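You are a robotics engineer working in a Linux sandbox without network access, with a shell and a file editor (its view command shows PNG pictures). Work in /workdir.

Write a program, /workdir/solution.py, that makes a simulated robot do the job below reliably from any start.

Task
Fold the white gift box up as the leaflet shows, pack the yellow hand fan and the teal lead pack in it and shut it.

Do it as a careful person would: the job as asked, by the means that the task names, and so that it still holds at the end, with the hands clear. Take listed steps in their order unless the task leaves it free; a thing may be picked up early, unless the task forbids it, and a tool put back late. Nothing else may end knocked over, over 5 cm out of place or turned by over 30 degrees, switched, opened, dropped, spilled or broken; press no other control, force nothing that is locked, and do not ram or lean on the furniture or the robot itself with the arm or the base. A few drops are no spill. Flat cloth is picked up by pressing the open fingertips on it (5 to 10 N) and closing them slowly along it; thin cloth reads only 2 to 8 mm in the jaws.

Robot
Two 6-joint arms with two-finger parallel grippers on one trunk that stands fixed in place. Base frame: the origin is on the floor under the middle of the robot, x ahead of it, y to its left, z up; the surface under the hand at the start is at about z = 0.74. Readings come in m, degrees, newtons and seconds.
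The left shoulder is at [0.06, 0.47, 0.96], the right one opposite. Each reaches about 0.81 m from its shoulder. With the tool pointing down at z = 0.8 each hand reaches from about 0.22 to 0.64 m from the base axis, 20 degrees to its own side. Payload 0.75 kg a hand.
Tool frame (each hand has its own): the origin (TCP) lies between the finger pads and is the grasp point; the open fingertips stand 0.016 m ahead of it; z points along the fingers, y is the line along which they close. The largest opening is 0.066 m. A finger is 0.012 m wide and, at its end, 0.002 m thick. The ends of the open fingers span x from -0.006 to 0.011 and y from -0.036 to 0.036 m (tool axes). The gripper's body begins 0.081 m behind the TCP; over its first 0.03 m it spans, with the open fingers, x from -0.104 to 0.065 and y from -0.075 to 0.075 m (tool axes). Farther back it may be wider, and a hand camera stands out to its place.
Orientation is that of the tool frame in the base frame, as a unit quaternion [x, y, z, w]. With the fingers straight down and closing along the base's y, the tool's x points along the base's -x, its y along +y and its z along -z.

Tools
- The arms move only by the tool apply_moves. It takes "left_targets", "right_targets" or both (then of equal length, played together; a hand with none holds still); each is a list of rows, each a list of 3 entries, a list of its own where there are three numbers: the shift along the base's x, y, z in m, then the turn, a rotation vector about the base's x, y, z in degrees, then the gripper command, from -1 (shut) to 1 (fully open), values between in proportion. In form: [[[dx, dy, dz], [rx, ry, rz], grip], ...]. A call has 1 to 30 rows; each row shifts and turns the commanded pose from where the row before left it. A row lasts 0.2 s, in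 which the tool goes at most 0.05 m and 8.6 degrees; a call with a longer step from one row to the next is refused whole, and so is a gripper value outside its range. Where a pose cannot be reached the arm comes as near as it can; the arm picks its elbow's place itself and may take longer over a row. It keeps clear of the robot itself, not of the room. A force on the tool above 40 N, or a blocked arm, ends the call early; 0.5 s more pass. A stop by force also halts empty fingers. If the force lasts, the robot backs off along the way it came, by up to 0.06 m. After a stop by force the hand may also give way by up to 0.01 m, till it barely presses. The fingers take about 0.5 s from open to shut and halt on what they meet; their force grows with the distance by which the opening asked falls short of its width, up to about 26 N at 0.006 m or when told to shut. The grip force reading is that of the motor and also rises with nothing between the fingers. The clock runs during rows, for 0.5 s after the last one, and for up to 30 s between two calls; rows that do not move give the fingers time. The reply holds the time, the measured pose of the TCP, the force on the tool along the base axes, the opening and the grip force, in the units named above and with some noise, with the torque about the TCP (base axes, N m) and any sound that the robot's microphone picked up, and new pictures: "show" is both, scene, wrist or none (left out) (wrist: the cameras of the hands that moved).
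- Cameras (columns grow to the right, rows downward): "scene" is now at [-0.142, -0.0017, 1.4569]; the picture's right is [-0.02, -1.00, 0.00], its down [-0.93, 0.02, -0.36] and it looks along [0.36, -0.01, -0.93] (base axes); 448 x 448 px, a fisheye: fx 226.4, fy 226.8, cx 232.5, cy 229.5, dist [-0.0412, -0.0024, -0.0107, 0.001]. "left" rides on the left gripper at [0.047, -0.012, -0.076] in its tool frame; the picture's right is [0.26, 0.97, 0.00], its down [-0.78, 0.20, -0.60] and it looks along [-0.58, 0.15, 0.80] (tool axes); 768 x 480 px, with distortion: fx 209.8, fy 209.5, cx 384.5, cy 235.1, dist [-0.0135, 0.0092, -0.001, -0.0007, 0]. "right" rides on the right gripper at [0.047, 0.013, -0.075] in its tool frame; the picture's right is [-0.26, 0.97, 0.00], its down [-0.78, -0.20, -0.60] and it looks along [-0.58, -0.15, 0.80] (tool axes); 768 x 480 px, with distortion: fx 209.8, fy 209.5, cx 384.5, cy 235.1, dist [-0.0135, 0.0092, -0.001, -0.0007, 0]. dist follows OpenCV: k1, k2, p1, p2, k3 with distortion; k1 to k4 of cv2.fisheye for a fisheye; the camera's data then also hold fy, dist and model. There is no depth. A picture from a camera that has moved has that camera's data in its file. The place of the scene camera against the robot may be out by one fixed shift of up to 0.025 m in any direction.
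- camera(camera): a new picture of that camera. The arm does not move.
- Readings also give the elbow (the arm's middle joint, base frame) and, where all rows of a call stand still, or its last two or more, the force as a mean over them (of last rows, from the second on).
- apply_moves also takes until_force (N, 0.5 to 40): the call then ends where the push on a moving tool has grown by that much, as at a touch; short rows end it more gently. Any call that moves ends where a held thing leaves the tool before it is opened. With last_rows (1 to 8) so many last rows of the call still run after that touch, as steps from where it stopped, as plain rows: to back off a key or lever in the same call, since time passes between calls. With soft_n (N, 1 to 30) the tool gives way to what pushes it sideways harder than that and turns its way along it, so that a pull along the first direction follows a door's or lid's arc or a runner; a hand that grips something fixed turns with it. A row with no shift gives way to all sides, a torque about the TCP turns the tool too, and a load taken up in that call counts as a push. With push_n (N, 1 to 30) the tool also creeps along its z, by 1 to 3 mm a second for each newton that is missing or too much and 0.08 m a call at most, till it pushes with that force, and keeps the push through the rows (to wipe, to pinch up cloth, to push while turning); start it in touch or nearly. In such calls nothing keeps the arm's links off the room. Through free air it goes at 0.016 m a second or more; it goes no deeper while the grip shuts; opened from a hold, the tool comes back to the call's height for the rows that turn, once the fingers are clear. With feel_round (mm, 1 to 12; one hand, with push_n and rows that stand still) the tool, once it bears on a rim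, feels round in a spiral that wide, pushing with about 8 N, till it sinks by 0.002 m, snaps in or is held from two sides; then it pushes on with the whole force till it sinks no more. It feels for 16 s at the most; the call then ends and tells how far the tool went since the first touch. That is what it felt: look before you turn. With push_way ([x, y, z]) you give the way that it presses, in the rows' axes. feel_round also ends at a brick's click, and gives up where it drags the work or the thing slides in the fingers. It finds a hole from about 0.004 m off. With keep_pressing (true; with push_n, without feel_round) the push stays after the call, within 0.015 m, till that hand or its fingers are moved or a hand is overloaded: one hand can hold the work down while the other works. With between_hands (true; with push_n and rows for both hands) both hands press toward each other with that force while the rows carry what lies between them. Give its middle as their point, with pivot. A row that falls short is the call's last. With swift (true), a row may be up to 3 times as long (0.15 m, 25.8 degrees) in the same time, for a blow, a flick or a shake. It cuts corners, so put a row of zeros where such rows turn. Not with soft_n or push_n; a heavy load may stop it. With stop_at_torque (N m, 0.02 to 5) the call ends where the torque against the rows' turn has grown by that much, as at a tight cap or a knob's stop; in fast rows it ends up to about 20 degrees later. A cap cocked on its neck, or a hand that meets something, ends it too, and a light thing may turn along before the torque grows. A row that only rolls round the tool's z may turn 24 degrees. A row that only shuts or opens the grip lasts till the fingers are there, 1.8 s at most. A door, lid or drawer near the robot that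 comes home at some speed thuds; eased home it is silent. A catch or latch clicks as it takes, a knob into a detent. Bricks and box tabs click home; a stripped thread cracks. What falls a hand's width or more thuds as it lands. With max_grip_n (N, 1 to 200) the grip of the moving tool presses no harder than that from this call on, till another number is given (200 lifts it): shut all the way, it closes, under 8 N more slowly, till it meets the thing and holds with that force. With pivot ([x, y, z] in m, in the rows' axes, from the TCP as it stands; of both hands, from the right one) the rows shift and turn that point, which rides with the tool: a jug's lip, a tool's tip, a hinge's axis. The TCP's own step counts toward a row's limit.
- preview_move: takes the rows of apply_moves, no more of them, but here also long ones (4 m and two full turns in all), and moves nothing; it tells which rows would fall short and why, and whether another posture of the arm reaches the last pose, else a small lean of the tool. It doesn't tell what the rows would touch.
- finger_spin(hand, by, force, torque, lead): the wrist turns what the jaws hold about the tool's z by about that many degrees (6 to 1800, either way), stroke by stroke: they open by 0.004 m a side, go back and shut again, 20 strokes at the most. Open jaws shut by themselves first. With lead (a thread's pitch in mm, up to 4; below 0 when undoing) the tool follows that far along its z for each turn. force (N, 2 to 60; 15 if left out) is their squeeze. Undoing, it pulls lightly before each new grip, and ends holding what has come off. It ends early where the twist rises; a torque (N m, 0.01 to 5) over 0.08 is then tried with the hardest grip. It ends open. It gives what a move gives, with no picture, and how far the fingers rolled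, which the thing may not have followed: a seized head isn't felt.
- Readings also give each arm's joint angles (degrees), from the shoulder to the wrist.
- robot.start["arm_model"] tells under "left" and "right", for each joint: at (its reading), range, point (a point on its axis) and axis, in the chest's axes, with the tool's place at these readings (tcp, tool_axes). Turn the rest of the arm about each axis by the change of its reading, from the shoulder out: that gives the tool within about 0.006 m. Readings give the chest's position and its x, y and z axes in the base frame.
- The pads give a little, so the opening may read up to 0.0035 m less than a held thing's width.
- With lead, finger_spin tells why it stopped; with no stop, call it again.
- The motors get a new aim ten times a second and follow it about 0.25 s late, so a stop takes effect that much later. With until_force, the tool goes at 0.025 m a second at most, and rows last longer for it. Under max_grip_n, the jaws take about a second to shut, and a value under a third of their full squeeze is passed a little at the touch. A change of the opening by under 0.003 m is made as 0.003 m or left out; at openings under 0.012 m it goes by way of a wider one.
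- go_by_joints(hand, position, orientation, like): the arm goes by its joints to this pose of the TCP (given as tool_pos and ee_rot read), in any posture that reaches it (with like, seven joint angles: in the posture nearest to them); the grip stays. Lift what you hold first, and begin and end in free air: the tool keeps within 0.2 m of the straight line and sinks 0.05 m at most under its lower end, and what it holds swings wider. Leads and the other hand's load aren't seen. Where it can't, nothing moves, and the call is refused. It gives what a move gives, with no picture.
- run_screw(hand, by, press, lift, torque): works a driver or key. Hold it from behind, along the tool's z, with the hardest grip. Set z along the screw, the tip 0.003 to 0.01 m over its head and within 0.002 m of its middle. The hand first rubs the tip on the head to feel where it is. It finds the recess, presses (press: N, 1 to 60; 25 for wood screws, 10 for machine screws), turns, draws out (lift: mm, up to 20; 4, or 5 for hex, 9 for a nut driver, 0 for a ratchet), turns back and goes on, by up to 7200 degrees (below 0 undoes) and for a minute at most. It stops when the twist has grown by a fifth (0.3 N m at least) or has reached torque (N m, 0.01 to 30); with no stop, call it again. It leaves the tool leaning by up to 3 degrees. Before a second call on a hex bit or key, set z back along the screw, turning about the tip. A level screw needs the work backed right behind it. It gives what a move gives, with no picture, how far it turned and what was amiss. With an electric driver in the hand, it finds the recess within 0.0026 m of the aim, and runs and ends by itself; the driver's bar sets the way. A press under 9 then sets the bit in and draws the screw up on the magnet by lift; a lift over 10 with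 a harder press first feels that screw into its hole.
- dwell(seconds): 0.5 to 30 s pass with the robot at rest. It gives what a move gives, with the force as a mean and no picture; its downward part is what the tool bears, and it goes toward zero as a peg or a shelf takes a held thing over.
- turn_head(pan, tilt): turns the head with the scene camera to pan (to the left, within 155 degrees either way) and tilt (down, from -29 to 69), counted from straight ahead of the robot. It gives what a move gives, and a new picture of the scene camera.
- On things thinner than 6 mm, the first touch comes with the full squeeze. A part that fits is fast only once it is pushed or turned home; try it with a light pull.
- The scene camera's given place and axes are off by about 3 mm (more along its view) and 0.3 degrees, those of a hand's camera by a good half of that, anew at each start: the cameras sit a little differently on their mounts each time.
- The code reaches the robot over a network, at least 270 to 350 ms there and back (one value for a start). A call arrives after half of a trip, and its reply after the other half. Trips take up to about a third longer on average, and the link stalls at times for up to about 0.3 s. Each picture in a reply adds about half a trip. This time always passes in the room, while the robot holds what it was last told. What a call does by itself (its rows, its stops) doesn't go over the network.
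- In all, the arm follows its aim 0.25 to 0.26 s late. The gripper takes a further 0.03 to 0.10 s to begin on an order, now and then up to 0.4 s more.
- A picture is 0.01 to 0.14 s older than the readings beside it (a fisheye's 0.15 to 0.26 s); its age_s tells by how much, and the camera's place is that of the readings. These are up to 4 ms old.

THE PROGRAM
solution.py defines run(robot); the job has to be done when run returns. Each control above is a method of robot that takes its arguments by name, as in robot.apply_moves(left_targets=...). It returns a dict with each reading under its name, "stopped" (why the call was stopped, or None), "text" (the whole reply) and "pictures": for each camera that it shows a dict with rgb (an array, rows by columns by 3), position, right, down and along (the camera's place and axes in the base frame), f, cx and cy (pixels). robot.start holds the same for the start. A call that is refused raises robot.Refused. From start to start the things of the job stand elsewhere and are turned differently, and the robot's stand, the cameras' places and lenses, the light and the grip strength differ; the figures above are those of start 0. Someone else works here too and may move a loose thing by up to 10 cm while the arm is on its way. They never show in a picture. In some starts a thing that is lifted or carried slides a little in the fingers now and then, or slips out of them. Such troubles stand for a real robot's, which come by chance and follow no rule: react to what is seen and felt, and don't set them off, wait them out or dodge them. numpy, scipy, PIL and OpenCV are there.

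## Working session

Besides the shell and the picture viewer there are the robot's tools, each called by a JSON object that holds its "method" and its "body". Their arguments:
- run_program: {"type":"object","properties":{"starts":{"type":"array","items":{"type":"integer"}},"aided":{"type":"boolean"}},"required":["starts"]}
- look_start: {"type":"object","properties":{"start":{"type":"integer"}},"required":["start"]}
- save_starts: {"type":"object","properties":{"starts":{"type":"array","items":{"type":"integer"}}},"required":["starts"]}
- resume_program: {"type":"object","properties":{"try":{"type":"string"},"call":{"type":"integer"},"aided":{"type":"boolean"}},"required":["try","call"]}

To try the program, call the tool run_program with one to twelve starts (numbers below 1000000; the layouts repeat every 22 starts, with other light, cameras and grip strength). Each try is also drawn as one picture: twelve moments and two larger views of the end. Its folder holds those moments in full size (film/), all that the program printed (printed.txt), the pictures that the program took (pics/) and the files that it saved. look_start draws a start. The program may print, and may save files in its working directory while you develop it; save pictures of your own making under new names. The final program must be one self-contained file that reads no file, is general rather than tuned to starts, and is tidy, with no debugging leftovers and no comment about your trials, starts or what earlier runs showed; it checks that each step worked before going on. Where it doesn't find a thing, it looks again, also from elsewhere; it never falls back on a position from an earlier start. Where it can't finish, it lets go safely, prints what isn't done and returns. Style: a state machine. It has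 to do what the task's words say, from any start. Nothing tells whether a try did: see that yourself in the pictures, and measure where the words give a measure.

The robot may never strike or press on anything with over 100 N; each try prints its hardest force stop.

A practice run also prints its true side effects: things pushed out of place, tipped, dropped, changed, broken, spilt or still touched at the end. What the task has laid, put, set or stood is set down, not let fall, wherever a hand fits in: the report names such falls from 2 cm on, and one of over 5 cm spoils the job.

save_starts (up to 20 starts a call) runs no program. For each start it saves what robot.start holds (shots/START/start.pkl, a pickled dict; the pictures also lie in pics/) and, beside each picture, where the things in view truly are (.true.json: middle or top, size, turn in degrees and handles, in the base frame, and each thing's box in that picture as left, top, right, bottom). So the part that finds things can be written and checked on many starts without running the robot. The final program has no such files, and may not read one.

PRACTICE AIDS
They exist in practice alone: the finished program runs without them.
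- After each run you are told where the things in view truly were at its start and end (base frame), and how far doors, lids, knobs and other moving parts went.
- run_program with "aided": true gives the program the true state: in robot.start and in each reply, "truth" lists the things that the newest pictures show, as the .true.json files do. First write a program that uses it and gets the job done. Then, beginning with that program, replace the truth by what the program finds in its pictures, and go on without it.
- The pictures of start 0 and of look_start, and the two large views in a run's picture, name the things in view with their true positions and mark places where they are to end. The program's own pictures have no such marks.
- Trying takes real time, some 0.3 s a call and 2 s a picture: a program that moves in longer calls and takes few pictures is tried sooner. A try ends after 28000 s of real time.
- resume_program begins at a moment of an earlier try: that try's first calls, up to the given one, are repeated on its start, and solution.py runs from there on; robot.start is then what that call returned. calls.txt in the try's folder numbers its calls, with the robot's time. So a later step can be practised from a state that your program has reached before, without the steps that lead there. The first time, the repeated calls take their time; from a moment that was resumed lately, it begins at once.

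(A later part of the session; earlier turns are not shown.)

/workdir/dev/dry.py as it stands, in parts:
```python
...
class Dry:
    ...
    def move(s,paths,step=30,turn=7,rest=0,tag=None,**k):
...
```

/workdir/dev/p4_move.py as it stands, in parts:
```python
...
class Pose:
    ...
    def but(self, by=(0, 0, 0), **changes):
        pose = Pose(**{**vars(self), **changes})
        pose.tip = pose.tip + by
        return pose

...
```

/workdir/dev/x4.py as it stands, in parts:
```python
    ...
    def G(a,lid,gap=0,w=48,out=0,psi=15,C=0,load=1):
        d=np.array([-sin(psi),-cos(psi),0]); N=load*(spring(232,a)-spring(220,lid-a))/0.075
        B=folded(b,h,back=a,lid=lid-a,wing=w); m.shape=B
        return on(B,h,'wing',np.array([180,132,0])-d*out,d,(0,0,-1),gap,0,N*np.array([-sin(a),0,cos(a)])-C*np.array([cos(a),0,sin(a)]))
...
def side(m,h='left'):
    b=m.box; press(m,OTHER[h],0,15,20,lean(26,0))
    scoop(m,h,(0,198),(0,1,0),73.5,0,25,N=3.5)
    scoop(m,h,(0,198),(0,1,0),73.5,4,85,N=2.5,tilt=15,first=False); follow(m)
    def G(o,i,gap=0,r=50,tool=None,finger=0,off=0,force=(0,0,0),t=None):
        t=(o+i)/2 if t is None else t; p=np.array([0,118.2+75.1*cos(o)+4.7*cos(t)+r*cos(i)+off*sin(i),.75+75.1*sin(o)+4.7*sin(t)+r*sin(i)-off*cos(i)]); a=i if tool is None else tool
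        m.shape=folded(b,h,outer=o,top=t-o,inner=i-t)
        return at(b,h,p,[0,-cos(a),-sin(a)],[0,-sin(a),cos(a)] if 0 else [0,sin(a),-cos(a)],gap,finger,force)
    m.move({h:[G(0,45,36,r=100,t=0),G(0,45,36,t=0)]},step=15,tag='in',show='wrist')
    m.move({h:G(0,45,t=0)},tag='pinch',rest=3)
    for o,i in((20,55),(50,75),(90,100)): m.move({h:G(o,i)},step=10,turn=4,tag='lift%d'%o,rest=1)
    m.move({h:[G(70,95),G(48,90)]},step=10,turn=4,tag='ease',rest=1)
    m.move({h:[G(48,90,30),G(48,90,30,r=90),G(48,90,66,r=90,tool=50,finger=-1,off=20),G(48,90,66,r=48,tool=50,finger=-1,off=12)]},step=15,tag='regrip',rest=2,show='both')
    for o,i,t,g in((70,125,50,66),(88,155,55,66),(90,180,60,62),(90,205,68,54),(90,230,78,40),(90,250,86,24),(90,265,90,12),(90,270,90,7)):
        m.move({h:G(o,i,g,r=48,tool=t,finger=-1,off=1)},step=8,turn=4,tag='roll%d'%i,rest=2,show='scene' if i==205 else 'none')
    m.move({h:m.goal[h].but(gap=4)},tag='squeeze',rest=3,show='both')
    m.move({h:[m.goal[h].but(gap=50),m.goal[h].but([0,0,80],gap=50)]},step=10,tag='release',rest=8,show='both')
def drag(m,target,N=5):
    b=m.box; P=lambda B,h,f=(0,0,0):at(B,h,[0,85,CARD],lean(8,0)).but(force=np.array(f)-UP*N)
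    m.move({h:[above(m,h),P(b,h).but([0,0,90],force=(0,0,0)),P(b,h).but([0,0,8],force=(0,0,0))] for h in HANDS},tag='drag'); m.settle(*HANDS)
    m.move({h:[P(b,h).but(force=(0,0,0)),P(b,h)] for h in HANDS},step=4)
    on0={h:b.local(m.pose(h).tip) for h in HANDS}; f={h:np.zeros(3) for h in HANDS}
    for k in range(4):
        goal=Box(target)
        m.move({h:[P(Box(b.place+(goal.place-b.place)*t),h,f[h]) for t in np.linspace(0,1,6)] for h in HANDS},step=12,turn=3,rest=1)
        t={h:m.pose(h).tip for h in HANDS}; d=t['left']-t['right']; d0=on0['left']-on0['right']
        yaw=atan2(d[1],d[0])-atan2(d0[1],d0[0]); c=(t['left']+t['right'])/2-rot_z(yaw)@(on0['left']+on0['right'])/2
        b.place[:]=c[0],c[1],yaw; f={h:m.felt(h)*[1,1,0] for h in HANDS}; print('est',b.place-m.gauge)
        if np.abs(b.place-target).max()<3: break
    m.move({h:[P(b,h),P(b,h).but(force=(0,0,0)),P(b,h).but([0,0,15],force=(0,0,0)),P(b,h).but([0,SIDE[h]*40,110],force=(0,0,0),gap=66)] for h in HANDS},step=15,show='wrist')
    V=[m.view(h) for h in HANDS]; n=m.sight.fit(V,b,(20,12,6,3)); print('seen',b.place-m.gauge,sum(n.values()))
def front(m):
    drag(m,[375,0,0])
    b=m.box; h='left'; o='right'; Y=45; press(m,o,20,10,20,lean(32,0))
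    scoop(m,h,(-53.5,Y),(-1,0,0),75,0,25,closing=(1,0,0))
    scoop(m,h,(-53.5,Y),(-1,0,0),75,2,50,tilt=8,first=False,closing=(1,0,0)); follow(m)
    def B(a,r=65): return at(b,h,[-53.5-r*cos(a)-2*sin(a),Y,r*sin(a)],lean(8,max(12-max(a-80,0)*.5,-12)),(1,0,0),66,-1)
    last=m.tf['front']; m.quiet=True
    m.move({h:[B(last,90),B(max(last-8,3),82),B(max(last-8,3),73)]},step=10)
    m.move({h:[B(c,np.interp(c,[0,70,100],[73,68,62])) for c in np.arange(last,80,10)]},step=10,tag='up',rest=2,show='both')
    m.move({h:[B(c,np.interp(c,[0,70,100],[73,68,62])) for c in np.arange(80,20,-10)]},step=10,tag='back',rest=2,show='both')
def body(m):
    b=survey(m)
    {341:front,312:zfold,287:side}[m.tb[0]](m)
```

{"method": "run_program", "body": {"starts": [2,18,5], "aided": true}}

```text
start 2: the program ran to its end; ended at 86 s after 32 calls; force stops 0; side effects: none; picture: runs/016_start2/film.png
truly, at the start (base frame, m): white gift box middle [0.312, 0.018, 0.741], turned -86.0 degrees; yellow hand fan middle [0.448, 0.446, 0.774], turned -15.0 degrees; white gift box inside top [0.316, 0.018, 0.742], turned -86.0 degrees; teal lead pack middle [0.44, -0.285, 0.751], turned -155.0 degrees; white gift box left back ear middle [0.393, 0.163, 0.741], turned to 0.0 degrees (shut 90.0, open 0.0); white gift box left lid wing middle [0.484, 0.167, 0.741], turned to 0.0 degrees (shut 90.0, open 0.0); white gift box left inner wall middle [0.298, 0.253, 0.741], turned to 0.0 degrees (shut 90.0, open 0.0); white gift box right outer wall middle [0.322, -0.138, 0.741], turned to -0.0 degrees (shut 90.0, open 0.0); white gift box right back ear middle [0.41, -0.116, 0.741], turned to 0.0 degrees (shut 90.0, open 0.0); white gift box left wall top middle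 [0.3, 0.214, 0.741], turned to 0.0 degrees (shut 90.0, open 0.0); white gift box back wall middle [0.403, 0.024, 0.741], turned to -0.0 degrees (shut 90.0, open 0.0); white gift box right wall top middle [0.324, -0.177, 0.741], turned to 0.0 degrees (shut 90.0, open 0.0); white gift box left outer wall middle [0.303, 0.174, 0.741], turned to -0.0 degrees (shut 90.0, open 0.0); white gift box right front ear middle [0.232, -0.127, 0.741], turned to -0.0 degrees (shut 90.0, open 0.0); white gift box front wall middle [0.222, 0.013, 0.741], turned to -0.0 degrees (shut 90.0, open 0.0); white gift box right inner wall middle [0.327, -0.216, 0.741], turned to 0.0 degrees (shut 90.0, open 0.0)
truly, at the end (base frame, m): white gift box middle [0.326, 0.03, 0.741], turned -92.0 degrees; yellow hand fan middle [0.448, 0.446, 0.774], turned -15.0 degrees; white gift box inside top [0.33, 0.03, 0.742], turned -92.0 degrees; teal lead pack middle [0.44, -0.285, 0.751], turned -155.0 degrees; white gift box right lid wing middle [0.433, -0.111, 0.841], turned to 15.4 degrees (shut 90.0, open 0.0); white gift box right back ear middle [0.392, -0.109, 0.775], turned to -27.9 degrees (shut 90.0, open 0.0); white gift box left inner wall middle [0.335, 0.265, 0.741], turned to 0.1 degrees (shut 90.0, open 0.0); white gift box left wall top middle [0.333, 0.226, 0.741], turned to 0.1 degrees (shut 90.0, open 0.0); white gift box right inner wall middle [0.318, -0.205, 0.741], turned to 0.0 degrees (shut 90.0, open 0.0); white gift box right wall top middle [0.319, -0.166, 0.741], turned to 0.0 degrees (shut 90.0, open 0.0); white gift box left front ear middle [0.242, 0.173, 0.741], turned to 0.4 degrees (shut 90.0, open 0.0); white gift box left outer wall middle [0.332, 0.186,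 0.741], turned to 0.2 degrees (shut 90.0, open 0.0); white gift box right outer wall middle [0.321, -0.126, 0.741], turned to -0.0 degrees (shut 90.0, open 0.0); white gift box left back ear middle [0.401, 0.165, 0.775], turned to -25.6 degrees (shut 90.0, open 0.0); white gift box left lid wing middle [0.446, 0.164, 0.835], turned to 1.2 degrees (shut 90.0, open 0.0); white gift box lid middle [0.441, 0.026, 0.834], turned to -58.7 degrees (shut 90.0, open 0.0)
truly, parts that move: white gift box left back ear turns from 90 (shut) to 0 (open) degrees: 0 at the start, -25.6 to 0.1 on the way, -25.6 at the end; white gift box left lid wing turns from 90 (shut) to 0 (open) degrees: 0 at the start, 0 to 5.3 on the way, 1.2 at the end; white gift box left inner wall turns from 90 (shut) to 0 (open) degrees: 0 at the start, 0 to 0.1 on the way, 0.1 at the end; white gift box right outer wall turns from 90 (shut) to 0 (open) degrees: -0 at the start, -0 to 3.4 on the way, -0 at the end; white gift box right back ear turns from 90 (shut) to 0 (open) degrees: 0 at the start, -39.1 to 0.1 on the way, -27.9 at the end; white gift box left wall top turns from 90 (shut) to 0 (open) degrees: 0 at the start, 0 to 0.1 on the way, 0.1 at the end; white gift box back wall turns from 90 (shut) to 0 (open) degrees: -0 at the start, -0 to 160.8 on the way, 88.9 at the end; white gift box right wall top turns from 90 (shut) to 0 (open) degrees: 0 at the start, 0 to 0 on the way, 0 at the end
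 T 4  (312, 18, 4.0, 0) 
box [316.5  15.8   3.2] 1762
    T 12 rise25 (312, 19, 4.0, 0) rw=33
    T 13 release (312, 19, 4.0, 0) rw=11
    T 17 rise85 (312, 19, 4.0, 0) rw=78
    T 18 release (312, 19, 4.0, 0) rw=41
#19 in r t 53.3 p [ 178.1 -126.2   15.4] e [-1.9 -1.5 -1.7] felt [0.7 0.5 0.1] F [-13  -6   3] w24.5
#20 pinch r t 55.1 p [ 178.7 -124.3   15.8] e [-1.3  0.4 -1.3] felt [-0.3 -0.4  0.5] F [-3 -3  4] w0.8
    T 20 pinch (312, 19, 4.0, 0) rw=48
#21 z20 r t 57.2 p [ 168.4 -124.    55.9] e [-1.1  0.7  0.4] felt [-0.6  0.2  0.7] F [11  3 -7] w1.0
    T 21 z20 (312, 19, 4.0, 0) back=20 lid=-5 rw=48
#22 z45 r t 59.5 p [ 140.8 -122.9   95. ] e [-3.5  1.8  2.6] felt [-1.1  1.7 -0.1] F [14 -1 -4] w1.0
    T 22 z45 (312, 19, 4.0, 0) back=44 lid=-13 rw=50
#23 z70 r t 61.7 p [ 102.7 -122.4  119.9] e [-9.3  2.3  5.8] felt [-2.6  2.2 -0. ] F [15 -8  4] w1.3
    T 23 z70 (312, 19, 4.0, 0) back=72 lid=-31 rw=50
#24 z95 r t 63.8 p [  59.4 -123.   120.2] e [-18.9   1.7   0.6] felt [ 0.8  5.6 -5.1] F [  5 -15  12] w1.0
    T 24 z95 (312, 19, 4.0, 0) back=106 lid=-65 rw=48
#25 z108 r t 65.4 p [  35.  -123.4  105.5] e [-25.8   1.3 -11.2] felt [ 1.6  3.1 -2.4] F [ 3 -3  6] w1.3
    T 25 z108 (312, 20, 4.0, 0) back=129 lid=-90 rw=47
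#26 leave l t 69.9 p [-21.9 249.4 149.8] e [-0.8 -1.3 -1.7] felt [-1.   2.1  7.8] F [ 6 -7 -2] w66.0
    T 26 leave (309, 20, 6.0, 0) back=130 lid=-90 rw=48
#27 z130 r t 72.2 p [  13.8 -122.9   97.4] e [-16.3   1.8  -8.8] felt [-0.7 -1.  -2.3] F [6 5 2] w1.0
    T 27 z130 (309, 21, 6.0, 2) back=143 lid=-93 rbe=-4 rfe=2 ro=2 rw=49
#28 z148 r t 74.0 p [   1.9 -124.9   89.6] e [-8.6 -0.2 -0.8] felt [  3.4   5.1 -11.7] F [ 5  3 17] w1.0
    T 28 z148 (308, 20, 6.0, 3) back=151 lid=-96 rbe=-18 rfe=3 ro=3 rw=50
#29 z163 r t 75.7 p [  -2.9 -125.2   77.7] e [-5.3 -0.4  5. ] felt [ 0.1  0.8 -6.8] F [ 4  0 26] w1.0
    T 29 z163 (309, 20, 6.0, 3) back=161 lw=5 lid=-106 rbe=-39 rfe=3 ro=3 rw=50
#30 back r t 79.3 p [  91.8 -124.9  116. ] e [-2.1 -0.2  1.7] felt [ 1.1  1.1 -2.3] F [-7 -3  3] w0.8
    T 30 back (328, 28, -1.0, 0) back=91 lw=5 lid=-60 rbe=-28 rfe=3 rw=45
#31 flat r t 81.8 p [  98.  -133.3   97.9] e [-3.6 -1.3 -2. ] felt [-0.5 -0.5  0.8] F [-9 -2  4] w0.8
    T 31 flat (325, 29, -2.0, 0) back=89 lw=5 lid=-62 rbe=-28 rfe=3 rw=-2
#32 release r t 85.5 p [ 103.1 -202.7  140.5] e [-0.8  0.6  0.9] felt [-0.  -0.3  0.4] F [ 7  2 -3] w39.8
    T 32 release (326, 30, -2.0, 0) back=89 lbe=-26 lw=1 lid=-59 rbe=-28 rfe=3 rw=15
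real 77.27102828025818

start 18: the program ran to its end; ended at 90 s after 35 calls; force stops 1, the hardest at 40 N; side effects: gift box is still touched; gift box front is still touched; gift box left roll is still touched; gift box left inner is still touched; picture: runs/016_start18/film.png
truly, at the start (base frame, m): white gift box middle [0.287, -0.013, 0.741], turned -96.0 degrees; yellow hand fan middle [0.45, 0.432, 0.774], turned -149.0 degrees; white gift box inside top [0.291, -0.013, 0.742], turned -96.0 degrees; teal lead pack middle [0.424, -0.341, 0.751], turned 107.0 degrees; white gift box left back ear middle [0.392, 0.116, 0.741], turned to 0.0 degrees (shut 90.0, open 0.0); white gift box left wall top middle [0.31, 0.182, 0.741], turned to 0.0 degrees (shut 90.0, open 0.0); white gift box left inner wall middle [0.314, 0.221, 0.741], turned to 0.0 degrees (shut 90.0, open 0.0); white gift box left outer wall middle [0.305, 0.142, 0.741], turned to -0.0 degrees (shut 90.0, open 0.0); white gift box left lid wing middle [0.483, 0.104, 0.741], turned to 0.0 degrees (shut 90.0, open 0.0); white gift box left front ear middle [0.215, 0.136, 0.741], turned to -0.0 degrees (shut 90.0, open 0.0); white gift box right back ear middle [0.36, -0.162, 0.741], turned to 0.0 degrees (shut 90.0, open 0.0); white gift box right outer wall middle [0.27, -0.168, 0.741], turned to -0.0 degrees (shut 90.0, open 0.0); white gift box back wall middle [0.378, -0.023, 0.741], turned to -0.0 degrees (shut 90.0, open 0.0); white gift box right wall top middle [0.265, -0.207, 0.741], turned to 0.0 degrees (shut 90.0, open 0.0); white gift box right inner wall middle [0.261, -0.246, 0.741], turned to 0.0 degrees (shut 90.0, open 0.0); white gift box right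 lid wing middle [0.452, -0.171, 0.741], turned to 0.0 degrees (shut 90.0, open 0.0)
truly, at the end (base frame, m): white gift box middle [0.291, -0.008, 0.759], turned -95.0 degrees; yellow hand fan middle [0.45, 0.432, 0.774], turned -149.0 degrees; white gift box inside top [0.295, -0.009, 0.76], turned -95.0 degrees; teal lead pack middle [0.424, -0.341, 0.751], turned 107.0 degrees; white gift box left inner wall middle [0.301, 0.097, 0.863], turned to 123.9 degrees (shut 90.0, open 0.0); white gift box left wall top middle [0.304, 0.13, 0.851], turned to -34.6 degrees (shut 90.0, open 0.0); white gift box left outer wall middle [0.303, 0.118, 0.814], turned to 65.2 degrees (shut 90.0, open 0.0); white gift box back wall middle [0.382, -0.017, 0.76], turned to 0.7 degrees (shut 90.0, open 0.0); white gift box front wall middle [0.201, 0.0, 0.759], turned to -0.0 degrees (shut 90.0, open 0.0); white gift box left back ear middle [0.393, 0.12, 0.782], turned to 0.1 degrees (shut 90.0, open 0.0); white gift box left front ear middle [0.216, 0.137, 0.78], turned to 0.0 degrees (shut 90.0, open 0.0); white gift box right outer wall middle [0.277, -0.162, 0.741], turned to 8.9 degrees (shut 90.0, open 0.0); white gift box right back ear middle [0.367, -0.155, 0.742], turned to 7.6 degrees (shut 90.0, open 0.0); white gift box right front ear middle [0.189, -0.138, 0.741], turned to 8.9 degrees (shut 90.0, open 0.0); white gift box right wall top middle [0.273, -0.202, 0.741], turned to 0.0 degrees (shut 90.0, open 0.0); white gift box lid middle [0.472, -0.026, 0.762], turned to -0.0 degrees (shut 90.0, open 0.0)
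truly, parts that move: white gift box left back ear turns from 90 (shut) to 0 (open) degrees: 0 at the start, 0 to 0.1 on the way, 0.1 at the end; white gift box left wall top turns from 90 (shut) to 0 (open) degrees: 0 at the start, -86.3 to 8.9 on the way, -34.6 at the end; white gift box left inner wall turns from 90 (shut) to 0 (open) degrees: 0 at the start, -0.5 to 169.1 on the way, 123.9 at the end; white gift box left outer wall turns from 90 (shut) to 0 (open) degrees: -0 at the start, -0.1 to 100 on the way, 65.2 at the end; white gift box left lid wing turns from 90 (shut) to 0 (open) degrees: 0 at the start, 0 to 0 on the way, 0 at the end; white gift box left front ear turns from 90 (shut) to 0 (open) degrees: -0 at the start, -0 to -0 on the way, 0 at the end; white gift box right back ear turns from 90 (shut) to 0 (open) degrees: 0 at the start, 0 to 7.7 on the way, 7.6 at the end; white gift box right outer wall turns from 90 (shut) to 0 (open) degrees: -0 at the start, -0 to 8.9 on the way, 8.9 at the end
  0.8 220.3  69.8] e [ 0.8 -0.9 -0.5] felt [ 0.1 -0.1 -1.2] F [ 0 -1 -5] w0.8
    T 21 lift20 (287, -15, -6.0, 0) li=35 lo=20
#22 lift50 l t 57.6 p [ -0.8 181.1 109.1] e [-0.8 -0.5 -1.6] felt [-0.3  0.8  2.9] F [-5  5  0] w0.8
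    T 22 lift50 (287, -15, -6.0, 0) li=27 lo=49 lt=-1
#23 lift90 l t 60.2 p [ -3.3 108.7 127.4] e [-3.3 -0.4 -2.3] felt [ 0.2  0.3 -0.8] F [-7  8 -2] w0.8
    T 23 lift90 (287, -15, -7.0, 0) li=15 lo=89 lt=-3
#24 ease l t 62.8 p [ -1.7 167.  111.5] e [-1.7 -3.2  0.5] felt [ 0.9 -0.3 -5.7] F [ 4 -7 -2] w0.8
    T 24 ease (287, -15, -7.0, 0) li=39 lo=50
#25 regrip l t 66.9 p [  0.9 206.5  88.1] e [ 0.9 -1.   0.4] felt [ 0.3 -0.2 -0.8] F [1 0 3] w65.6
    T 25 regrip (287, -15, -7.0, 0) li=39 lo=39
#26 roll125 l t 70.2 p [  1.2 141.4  93.7] e [ 1.2 -0.5 -1. ] felt [-0.5  0.5  0.2] F [-4  4  2] w65.6
    T 26 roll125 (287, -15, -7.0, 0) li=46 lo=50
#27 roll155 l t 72.6 p [ 1.5 94.2 96.5] e [ 1.5 -8.1 14.4] felt [ 0.7  0.1 -3.7] F [-7  5 17] w66.2
    T 27 roll155 (287, -15, -7.0, 0) li=39 lo=87
#28 roll180 l t 74.4 p [ 1.7 79.5 85.5] e [  1.7 -14.3  20.9] felt [ 1.8 -0.2 -2.9] F [-9  2 19] w64.8
    T 28 roll180 (287, -15, -7.0, 0) li=147 lo=98
#29 roll205 l t 76.1 p [ 1.9 75.8 80.8] e [  1.9 -19.5  31.9] felt [ 1.9  0.3 -4.1] F [-11   3  28] w64.5
    T 29 roll205 (287, -15, -7.0, 0) li=159 lo=100
#30 roll230 l t 78.0 p [ 2.2 80.4 73. ] e [  2.2 -21.3  35.8] felt [ 2.9 -1.3 -6.8] F [-13   5  32] w65.6
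    T 30 roll230 (287, -15, -7.0, 0) li=162 lo=94
#31 roll250 l t 79.6 p [ 2.  90.2 64.6] e [  2.  -18.   33.6] felt [  3.7  -3.1 -14.6] F [-15   9  33] w65.9
    T 31 roll250 (287, -15, -7.0, 0) li=166 lo=86
  !! stopped in row 3 (left hand): the force on the tool passed its limit at 40 N (the readings are from after the stop); the commanded pose is now the measured one []
#32 roll265 l t 80.9 p [ 1.3 98.4 61.1] e [0. 0. 0.] felt [  0.8  -1.  -12.7] F [ 2 -2  7] w65.9
    T 32 roll265 (287, -15, -7.0, 0) li=168 lo=80
#33 roll270 l t 83.1 p [ 2.4 99.6 60.5] e [  2.4 -16.4  32.7] felt [  2.5  -1.4 -18.2] F [-12   6  33] w65.9
    T 33 roll270 (287, -15, -6.0, 0) li=169 lo=79
#34 squeeze l t 84.7 p [  2.7 100.3  60.1] e [  2.7 -15.7  32.3] felt [  2.7  -1.9 -19.9] F [-11   5  34] w65.9
    T 34 squeeze (288, -16, -6.0, 0) li=169 lo=78 lt=-86
#35 release l t 89.3 p [  1.1 111.5  98.3] e [ 1.1 -4.5 -9.6] felt [-1.   1.6 -5.3] F [  3  -7 -21] w66.2
    T 35 release (291, -9, -5.0, 9) back=1 li=124 lo=65 lt=-35 rbe=8 ro=9
real 84.50486326217651

start 5: the program ran to its end; ended at 82 s after 27 calls; force stops 0; side effects: gift box back is still touched; picture: runs/016_start5/film.png
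truly, at the start (base frame, m): white gift box middle [0.341, 0.078, 0.741], turned -114.0 degrees; yellow hand fan middle [0.553, 0.484, 0.774], turned 107.0 degrees; white gift box inside top [0.344, 0.076, 0.742], turned -114.0 degrees; teal lead pack middle [0.51, -0.275, 0.751], turned -106.0 degrees; white gift box right back ear middle [0.366, -0.086, 0.741], turned to 0.0 degrees (shut 90.0, open 0.0); white gift box right outer wall middle [0.278, -0.065, 0.741], turned to -0.0 degrees (shut 90.0, open 0.0); white gift box right wall top middle [0.262, -0.101, 0.741], turned to 0.0 degrees (shut 90.0, open 0.0); white gift box right inner wall middle [0.246, -0.137, 0.741], turned to 0.0 degrees (shut 90.0, open 0.0); white gift box right lid wing middle [0.45, -0.122, 0.741], turned to 0.0 degrees (shut 90.0, open 0.0); white gift box back wall middle [0.424, 0.041, 0.741], turned to -0.0 degrees (shut 90.0, open 0.0); white gift box right front ear middle [0.203, -0.014, 0.741], turned to -0.0 degrees (shut 90.0, open 0.0); white gift box lid middle [0.506, 0.005, 0.741], turned to -0.0 degrees (shut 90.0, open 0.0); white gift box front wall middle [0.258, 0.114, 0.741], turned to -0.0 degrees (shut 90.0, open 0.0); white gift box tuck flap middle [0.586, -0.03, 0.741], turned to -0.0 degrees (shut 90.0, open 0.0); white gift box left back ear middle [0.479, 0.17, 0.741], turned to 0.0 degrees (shut 90.0, open 0.0); white gift box left lid wing middle [0.562, 0.131, 0.741], turned to 0.0 degrees (shut 90.0, open 0.0)
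truly, at the end (base frame, m): white gift box middle [0.345, 0.043, 0.741], turned -111.0 degrees; yellow hand fan middle [0.553, 0.484, 0.774], turned 107.0 degrees; white gift box inside top [0.349, 0.041, 0.742], turned -111.0 degrees; teal lead pack middle [0.51, -0.275, 0.751], turned -106.0 degrees; white gift box back wall middle [0.43, 0.011, 0.741], turned to 0.1 degrees (shut 90.0, open 0.0); white gift box front wall middle [0.26, 0.075, 0.741], turned to 0.2 degrees (shut 90.0, open 0.0); white gift box lid middle [0.514, -0.021, 0.741], turned to 0.1 degrees (shut 90.0, open 0.0); white gift box left front ear middle [0.311, 0.205, 0.741], turned to 0.1 degrees (shut 90.0, open 0.0); white gift box right back ear middle [0.38, -0.119, 0.741], turned to 0.1 degrees (shut 90.0, open 0.0); white gift box right lid wing middle [0.466, -0.15, 0.741], turned to 0.1 degrees (shut 90.0, open 0.0); white gift box right outer wall middle [0.29, -0.103, 0.741], turned to 0.0 degrees (shut 90.0, open 0.0); white gift box left outer wall middle [0.4, 0.189, 0.741], turned to 0.0 degrees (shut 90.0, open 0.0); white gift box left back ear middle [0.478, 0.142, 0.741], turned to 0.1 degrees (shut 90.0, open 0.0); white gift box left wall top middle [0.414, 0.226, 0.741], turned to 0.0 degrees (shut 90.0, open 0.0); white gift box right wall top middle [0.276, -0.141, 0.741], turned to -0.0 degrees (shut 90.0, open 0.0); white gift box tuck flap middle [0.596, -0.051, 0.741], turned to 0.0 degrees (shut 90.0, open 0.0)
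truly, parts that move: white gift box right back ear turns from 90 (shut) to 0 (open) degrees: 0 at the start, 0 to 0.1 on the way, 0.1 at the end; white gift box right outer wall turns from 90 (shut) to 0 (open) degrees: -0 at the start, -0 to -0 on the way, 0 at the end; white gift box right wall top turns from 90 (shut) to 0 (open) degrees: 0 at the start, 0 to 0 on the way, -0 at the end; white gift box right inner wall turns from 90 (shut) to 0 (open) degrees: 0 at the start, 0 to 0 on the way, -0 at the end; white gift box right lid wing turns from 90 (shut) to 0 (open) degrees: 0 at the start, 0 to 0.2 on the way, 0.1 at the end; white gift box back wall turns from 90 (shut) to 0 (open) degrees: -0 at the start, -0 to 0.1 on the way, 0.1 at the end; white gift box right front ear turns from 90 (shut) to 0 (open) degrees: -0 at the start, -0 to 0.1 on the way, 0.1 at the end; white gift box lid turns from 90 (shut) to 0 (open) degrees: -0 at the start, -0 to 0.1 on the way, 0.1 at the end
    T 4  (341, 78, -24.0, 0) 
box [349.9  79.6 -23.9] 1778
#8 drag l t 24.9 p [ 0.6 85.7 10.3] e [0.6 0.7 0.8] felt [ 0.6 -0.4 -1.7] F [1 0 3] w0.0
#8 drag r t 24.9 p [ -1.3 -83.5   9.6] e [-1.3  1.5  0.1] felt [ 0.2  0.7 -4.1] F [1 3 3] w0.0
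#9 drag l t 26.6 p [ 0.2 85.5  1.1] e [ 0.2  0.5 -0.4] felt [-0.3  0.1 -2.7] F [ 2 -1 10] w0.0
#9 drag r t 26.6 p [ -1.  -85.    0.6] e [-1.  -0.  -0.9] felt [ 0.1 -1.  -2.8] F [ 0  8 10] w0.0
#10 drag l t 29.9 p [21.6 26.2  0.9] e [ 0.9 11.1 -0.6] felt [ 0.5 -1.7 -5.7] F [-11  11  13] w0.0
#10 drag r t 29.9 p [  87.9 -143.     0.6] e [-1.7 -2.7 -0.9] felt [ 0.3  0.6 -4.6] F [ 1 11 -1] w0.0
    T 10 drag (346, 46, -21.0, 0) 
est [367.8   2.2  -2.2]
#11 drag l t 32.2 p [-11.1  73.6   1.4] e [-6.5 -7.5 -0.1] felt [-0.4  0.7  3.2] F [ 5 -5 -3] w0.0
#11 drag r t 32.2 p [  1.8 -92.2   1.1] e [ 0.3 -3.5 -0.4] felt [ 0.5  0.6 -0.7] F [ 4  5 -3] w0.0
    T 11 drag (346, 45, -21.0, 0) 
est [363.2  -7.2   2.7]
#12 drag l t 34.4 p [ 0.5 87.4  0.9] e [-6.7 -2.9 -0.6] felt [1.  0.8 3.3] F [-9  2  7] w0.0
#12 drag r t 34.4 p [ -0.5 -83.8   0.7] e [ 0.4 -4.4 -0.8] felt [ 0.4  1.  -4.5] F [-3 -6  8] w0.0
est [363.6  -5.6   2.7]
#13 drag l t 36.8 p [ 6.7 90.2  1.2] e [-0.2  1.4 -0.3] felt [0.2 2.4 9. ] F [-9  3  8] w0.0
#13 drag r t 36.8 p [ -1.5 -83.5   0.7] e [-0.1 -2.5 -0.8] felt [ 0.1  0.9 -4.4] F [ -8 -11  11] w0.0
est [366.4  -2.3   0.4]
#14 drag l t 39.9 p [ -0.5 122.8 111.6] e [-0.8 -2.2  0.1] felt [-0.4  1.   3.9] F [ 8 -7 -2] w66.0
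#14 drag r t 39.9 p [   1.8 -124.7  111.4] e [ 2.2  0.3 -0.1] felt [-0.   0.4 -3.9] F [ 6  7 -2] w65.7
    T 14 drag (346, 46, -21.0, 0) 
seen [387.7  11.6   0.3] 30
    T 16 hold (346, 44, -21.0, 0) 
    T 17 app (345, 44, -21.0, 0) 
    T 22 land (345, 43, -21.0, 0) 
  !! None ["left hand out of reach, approached as far as the arm can: row 11 (row 11: the arm would meet the robot's body; short by 0.004 m and 1.0 degrees)"]
real 68.48686361312866
```

```bash
cd /workdir && python3 dev/viewer.py 016_start18 f 24 25 26 27 28 29 30 31 && ls runs/016_start18/pics runs/016_start18/film
```

```text
runs/016_start18/film:
00_0s.png
01_11s.png
02_17s.png
03_28s.png
04_39s.png
05_46s.png
06_58s.png
07_63s.png
08_73s.png
09_83s.png
10_85s.png
11_90s.png

runs/016_start18/pics:
000_left.json
000_left.png
000_right.json
000_right.png
000_scene.json
000_scene.png
003_scene.json
003_scene.png
004_left.json
004_left.png
004_right.json
004_right.png
005_left.json
005_left.png
005_right.json
005_right.png
007_left.json
007_left.png
007_right.json
007_right.png
008_left.json
008_left.png
008_right.json
008_right.png
016_left.json
016_left.png
026_left.json
026_left.png
035_left.json
035_left.png
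035_scene.json
035_scene.png
040_scene.json
040_scene.png
046_left.json
046_left.png
046_scene.json
046_scene.png
047_left.json
047_left.png
047_scene.json
047_scene.png
```

View /workdir/v.png

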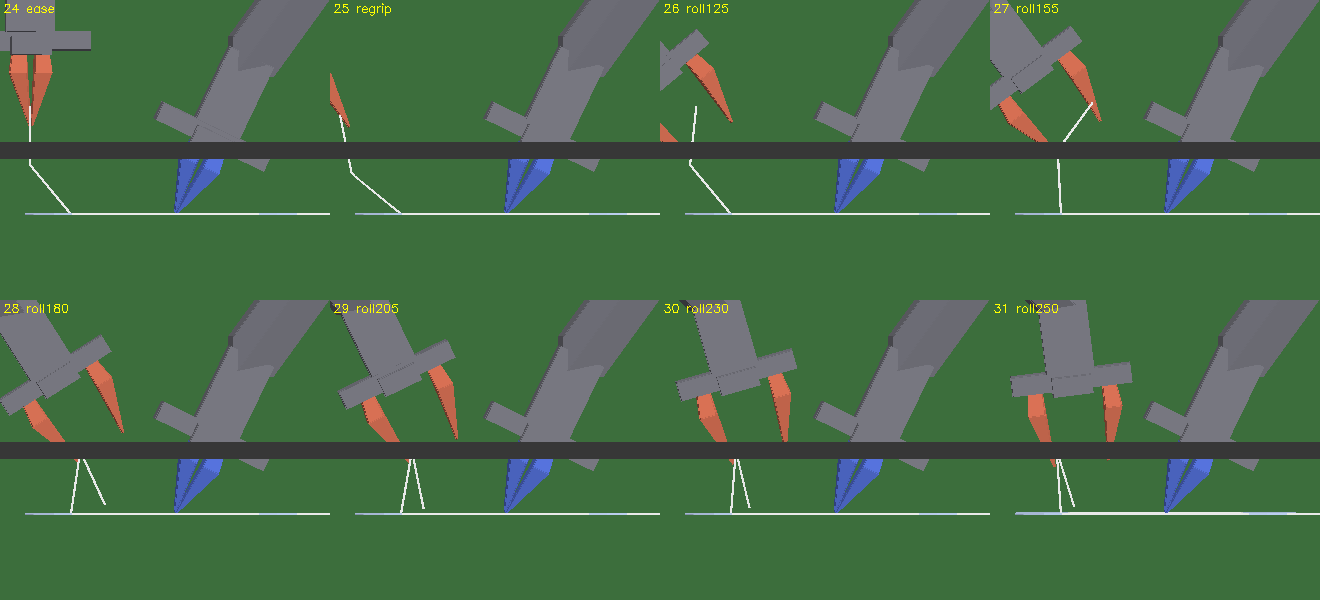

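View /workdir/runs/016_start18/film.png

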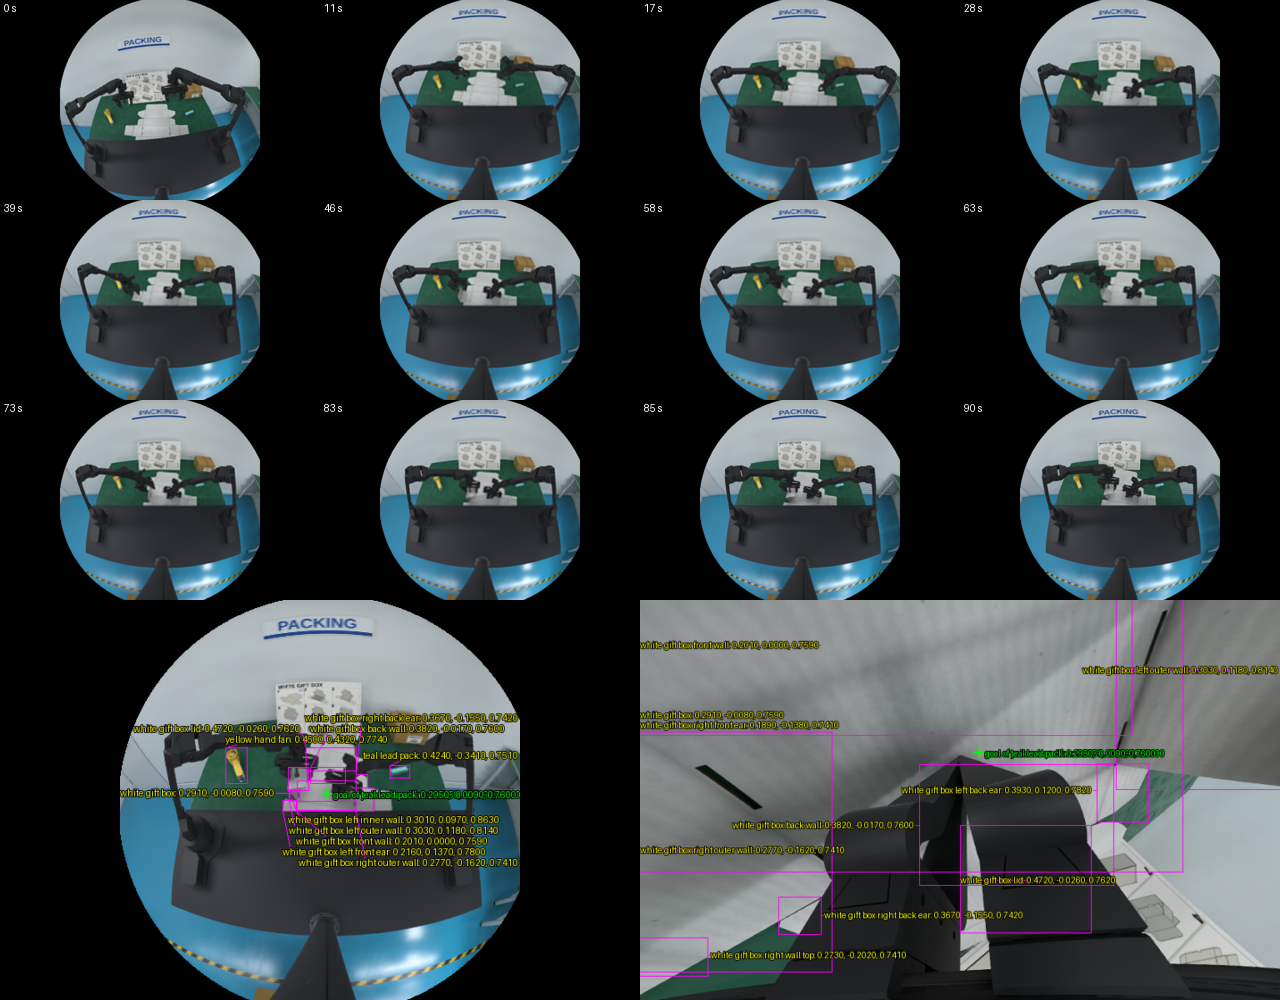

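```bash
cd /workdir
python3 - <<'E'
s=open('dev/x4.py').read()
a=s.index("    m.move({h:[G(70,95),G(48,90)]}"); b=s.index("def drag")
s=s[:a]+'''    m.move({h:[G(65,92),G(42,82)]},step=10,turn=4,tag='ease',rest=1)
    m.move({h:[G(42,82,30),G(42,82,30,r=95),G(42,82,66,r=95,tool=45,finger=-1,off=40),G(42,82,66,r=48,tool=45,finger=-1,off=30)]},step=15,tag='regrip',rest=2,show='both')
    for o,i,t,g in((62,122,48,66),(78,160,55,66),(85,185,62,66),(88,205,72,62),(89,228,84,48),(90,250,89,28),(90,263,90,14),(90,270,90,7)):
        m.move({h:G(o,i,g,r=48 if i<200 else 44,tool=t,finger=-1,off=1)},step=8,turn=4,tag='roll%d'%i,rest=2,show='both')
    m.move({h:m.goal[h].but(gap=4)},tag='squeeze',rest=3,show='both')
    m.move({h:[m.goal[h].but(gap=50),m.goal[h].but([0,0,80],gap=50)]},step=10,tag='release',rest=8,show='both')
'''+s[b:]
s=s.replace("def drag(m,target,N=5)","def drag(m,target,N=12)")
s=s.replace("{341:front,312:zfold,287:side}[m.tb[0]](m)","{341:front,259:front,287:side}[m.tb[0]](m)")
s=s.replace("    drag(m,[375,0,0])\n","    drag(m,[375 if m.tb[0]==341 else 290,0,0])\n    if m.tb[0]<350: return\n")
open('dev/x4.py','w').write(s)
E
python3 dev/dry.py 287,-13,-6 x0.py,x4.py side && ./mk p1_arm.py p2_box.py p3_see.py p4_move.py dbg.py x0.py x4.py
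```

```text
time 69.9
```

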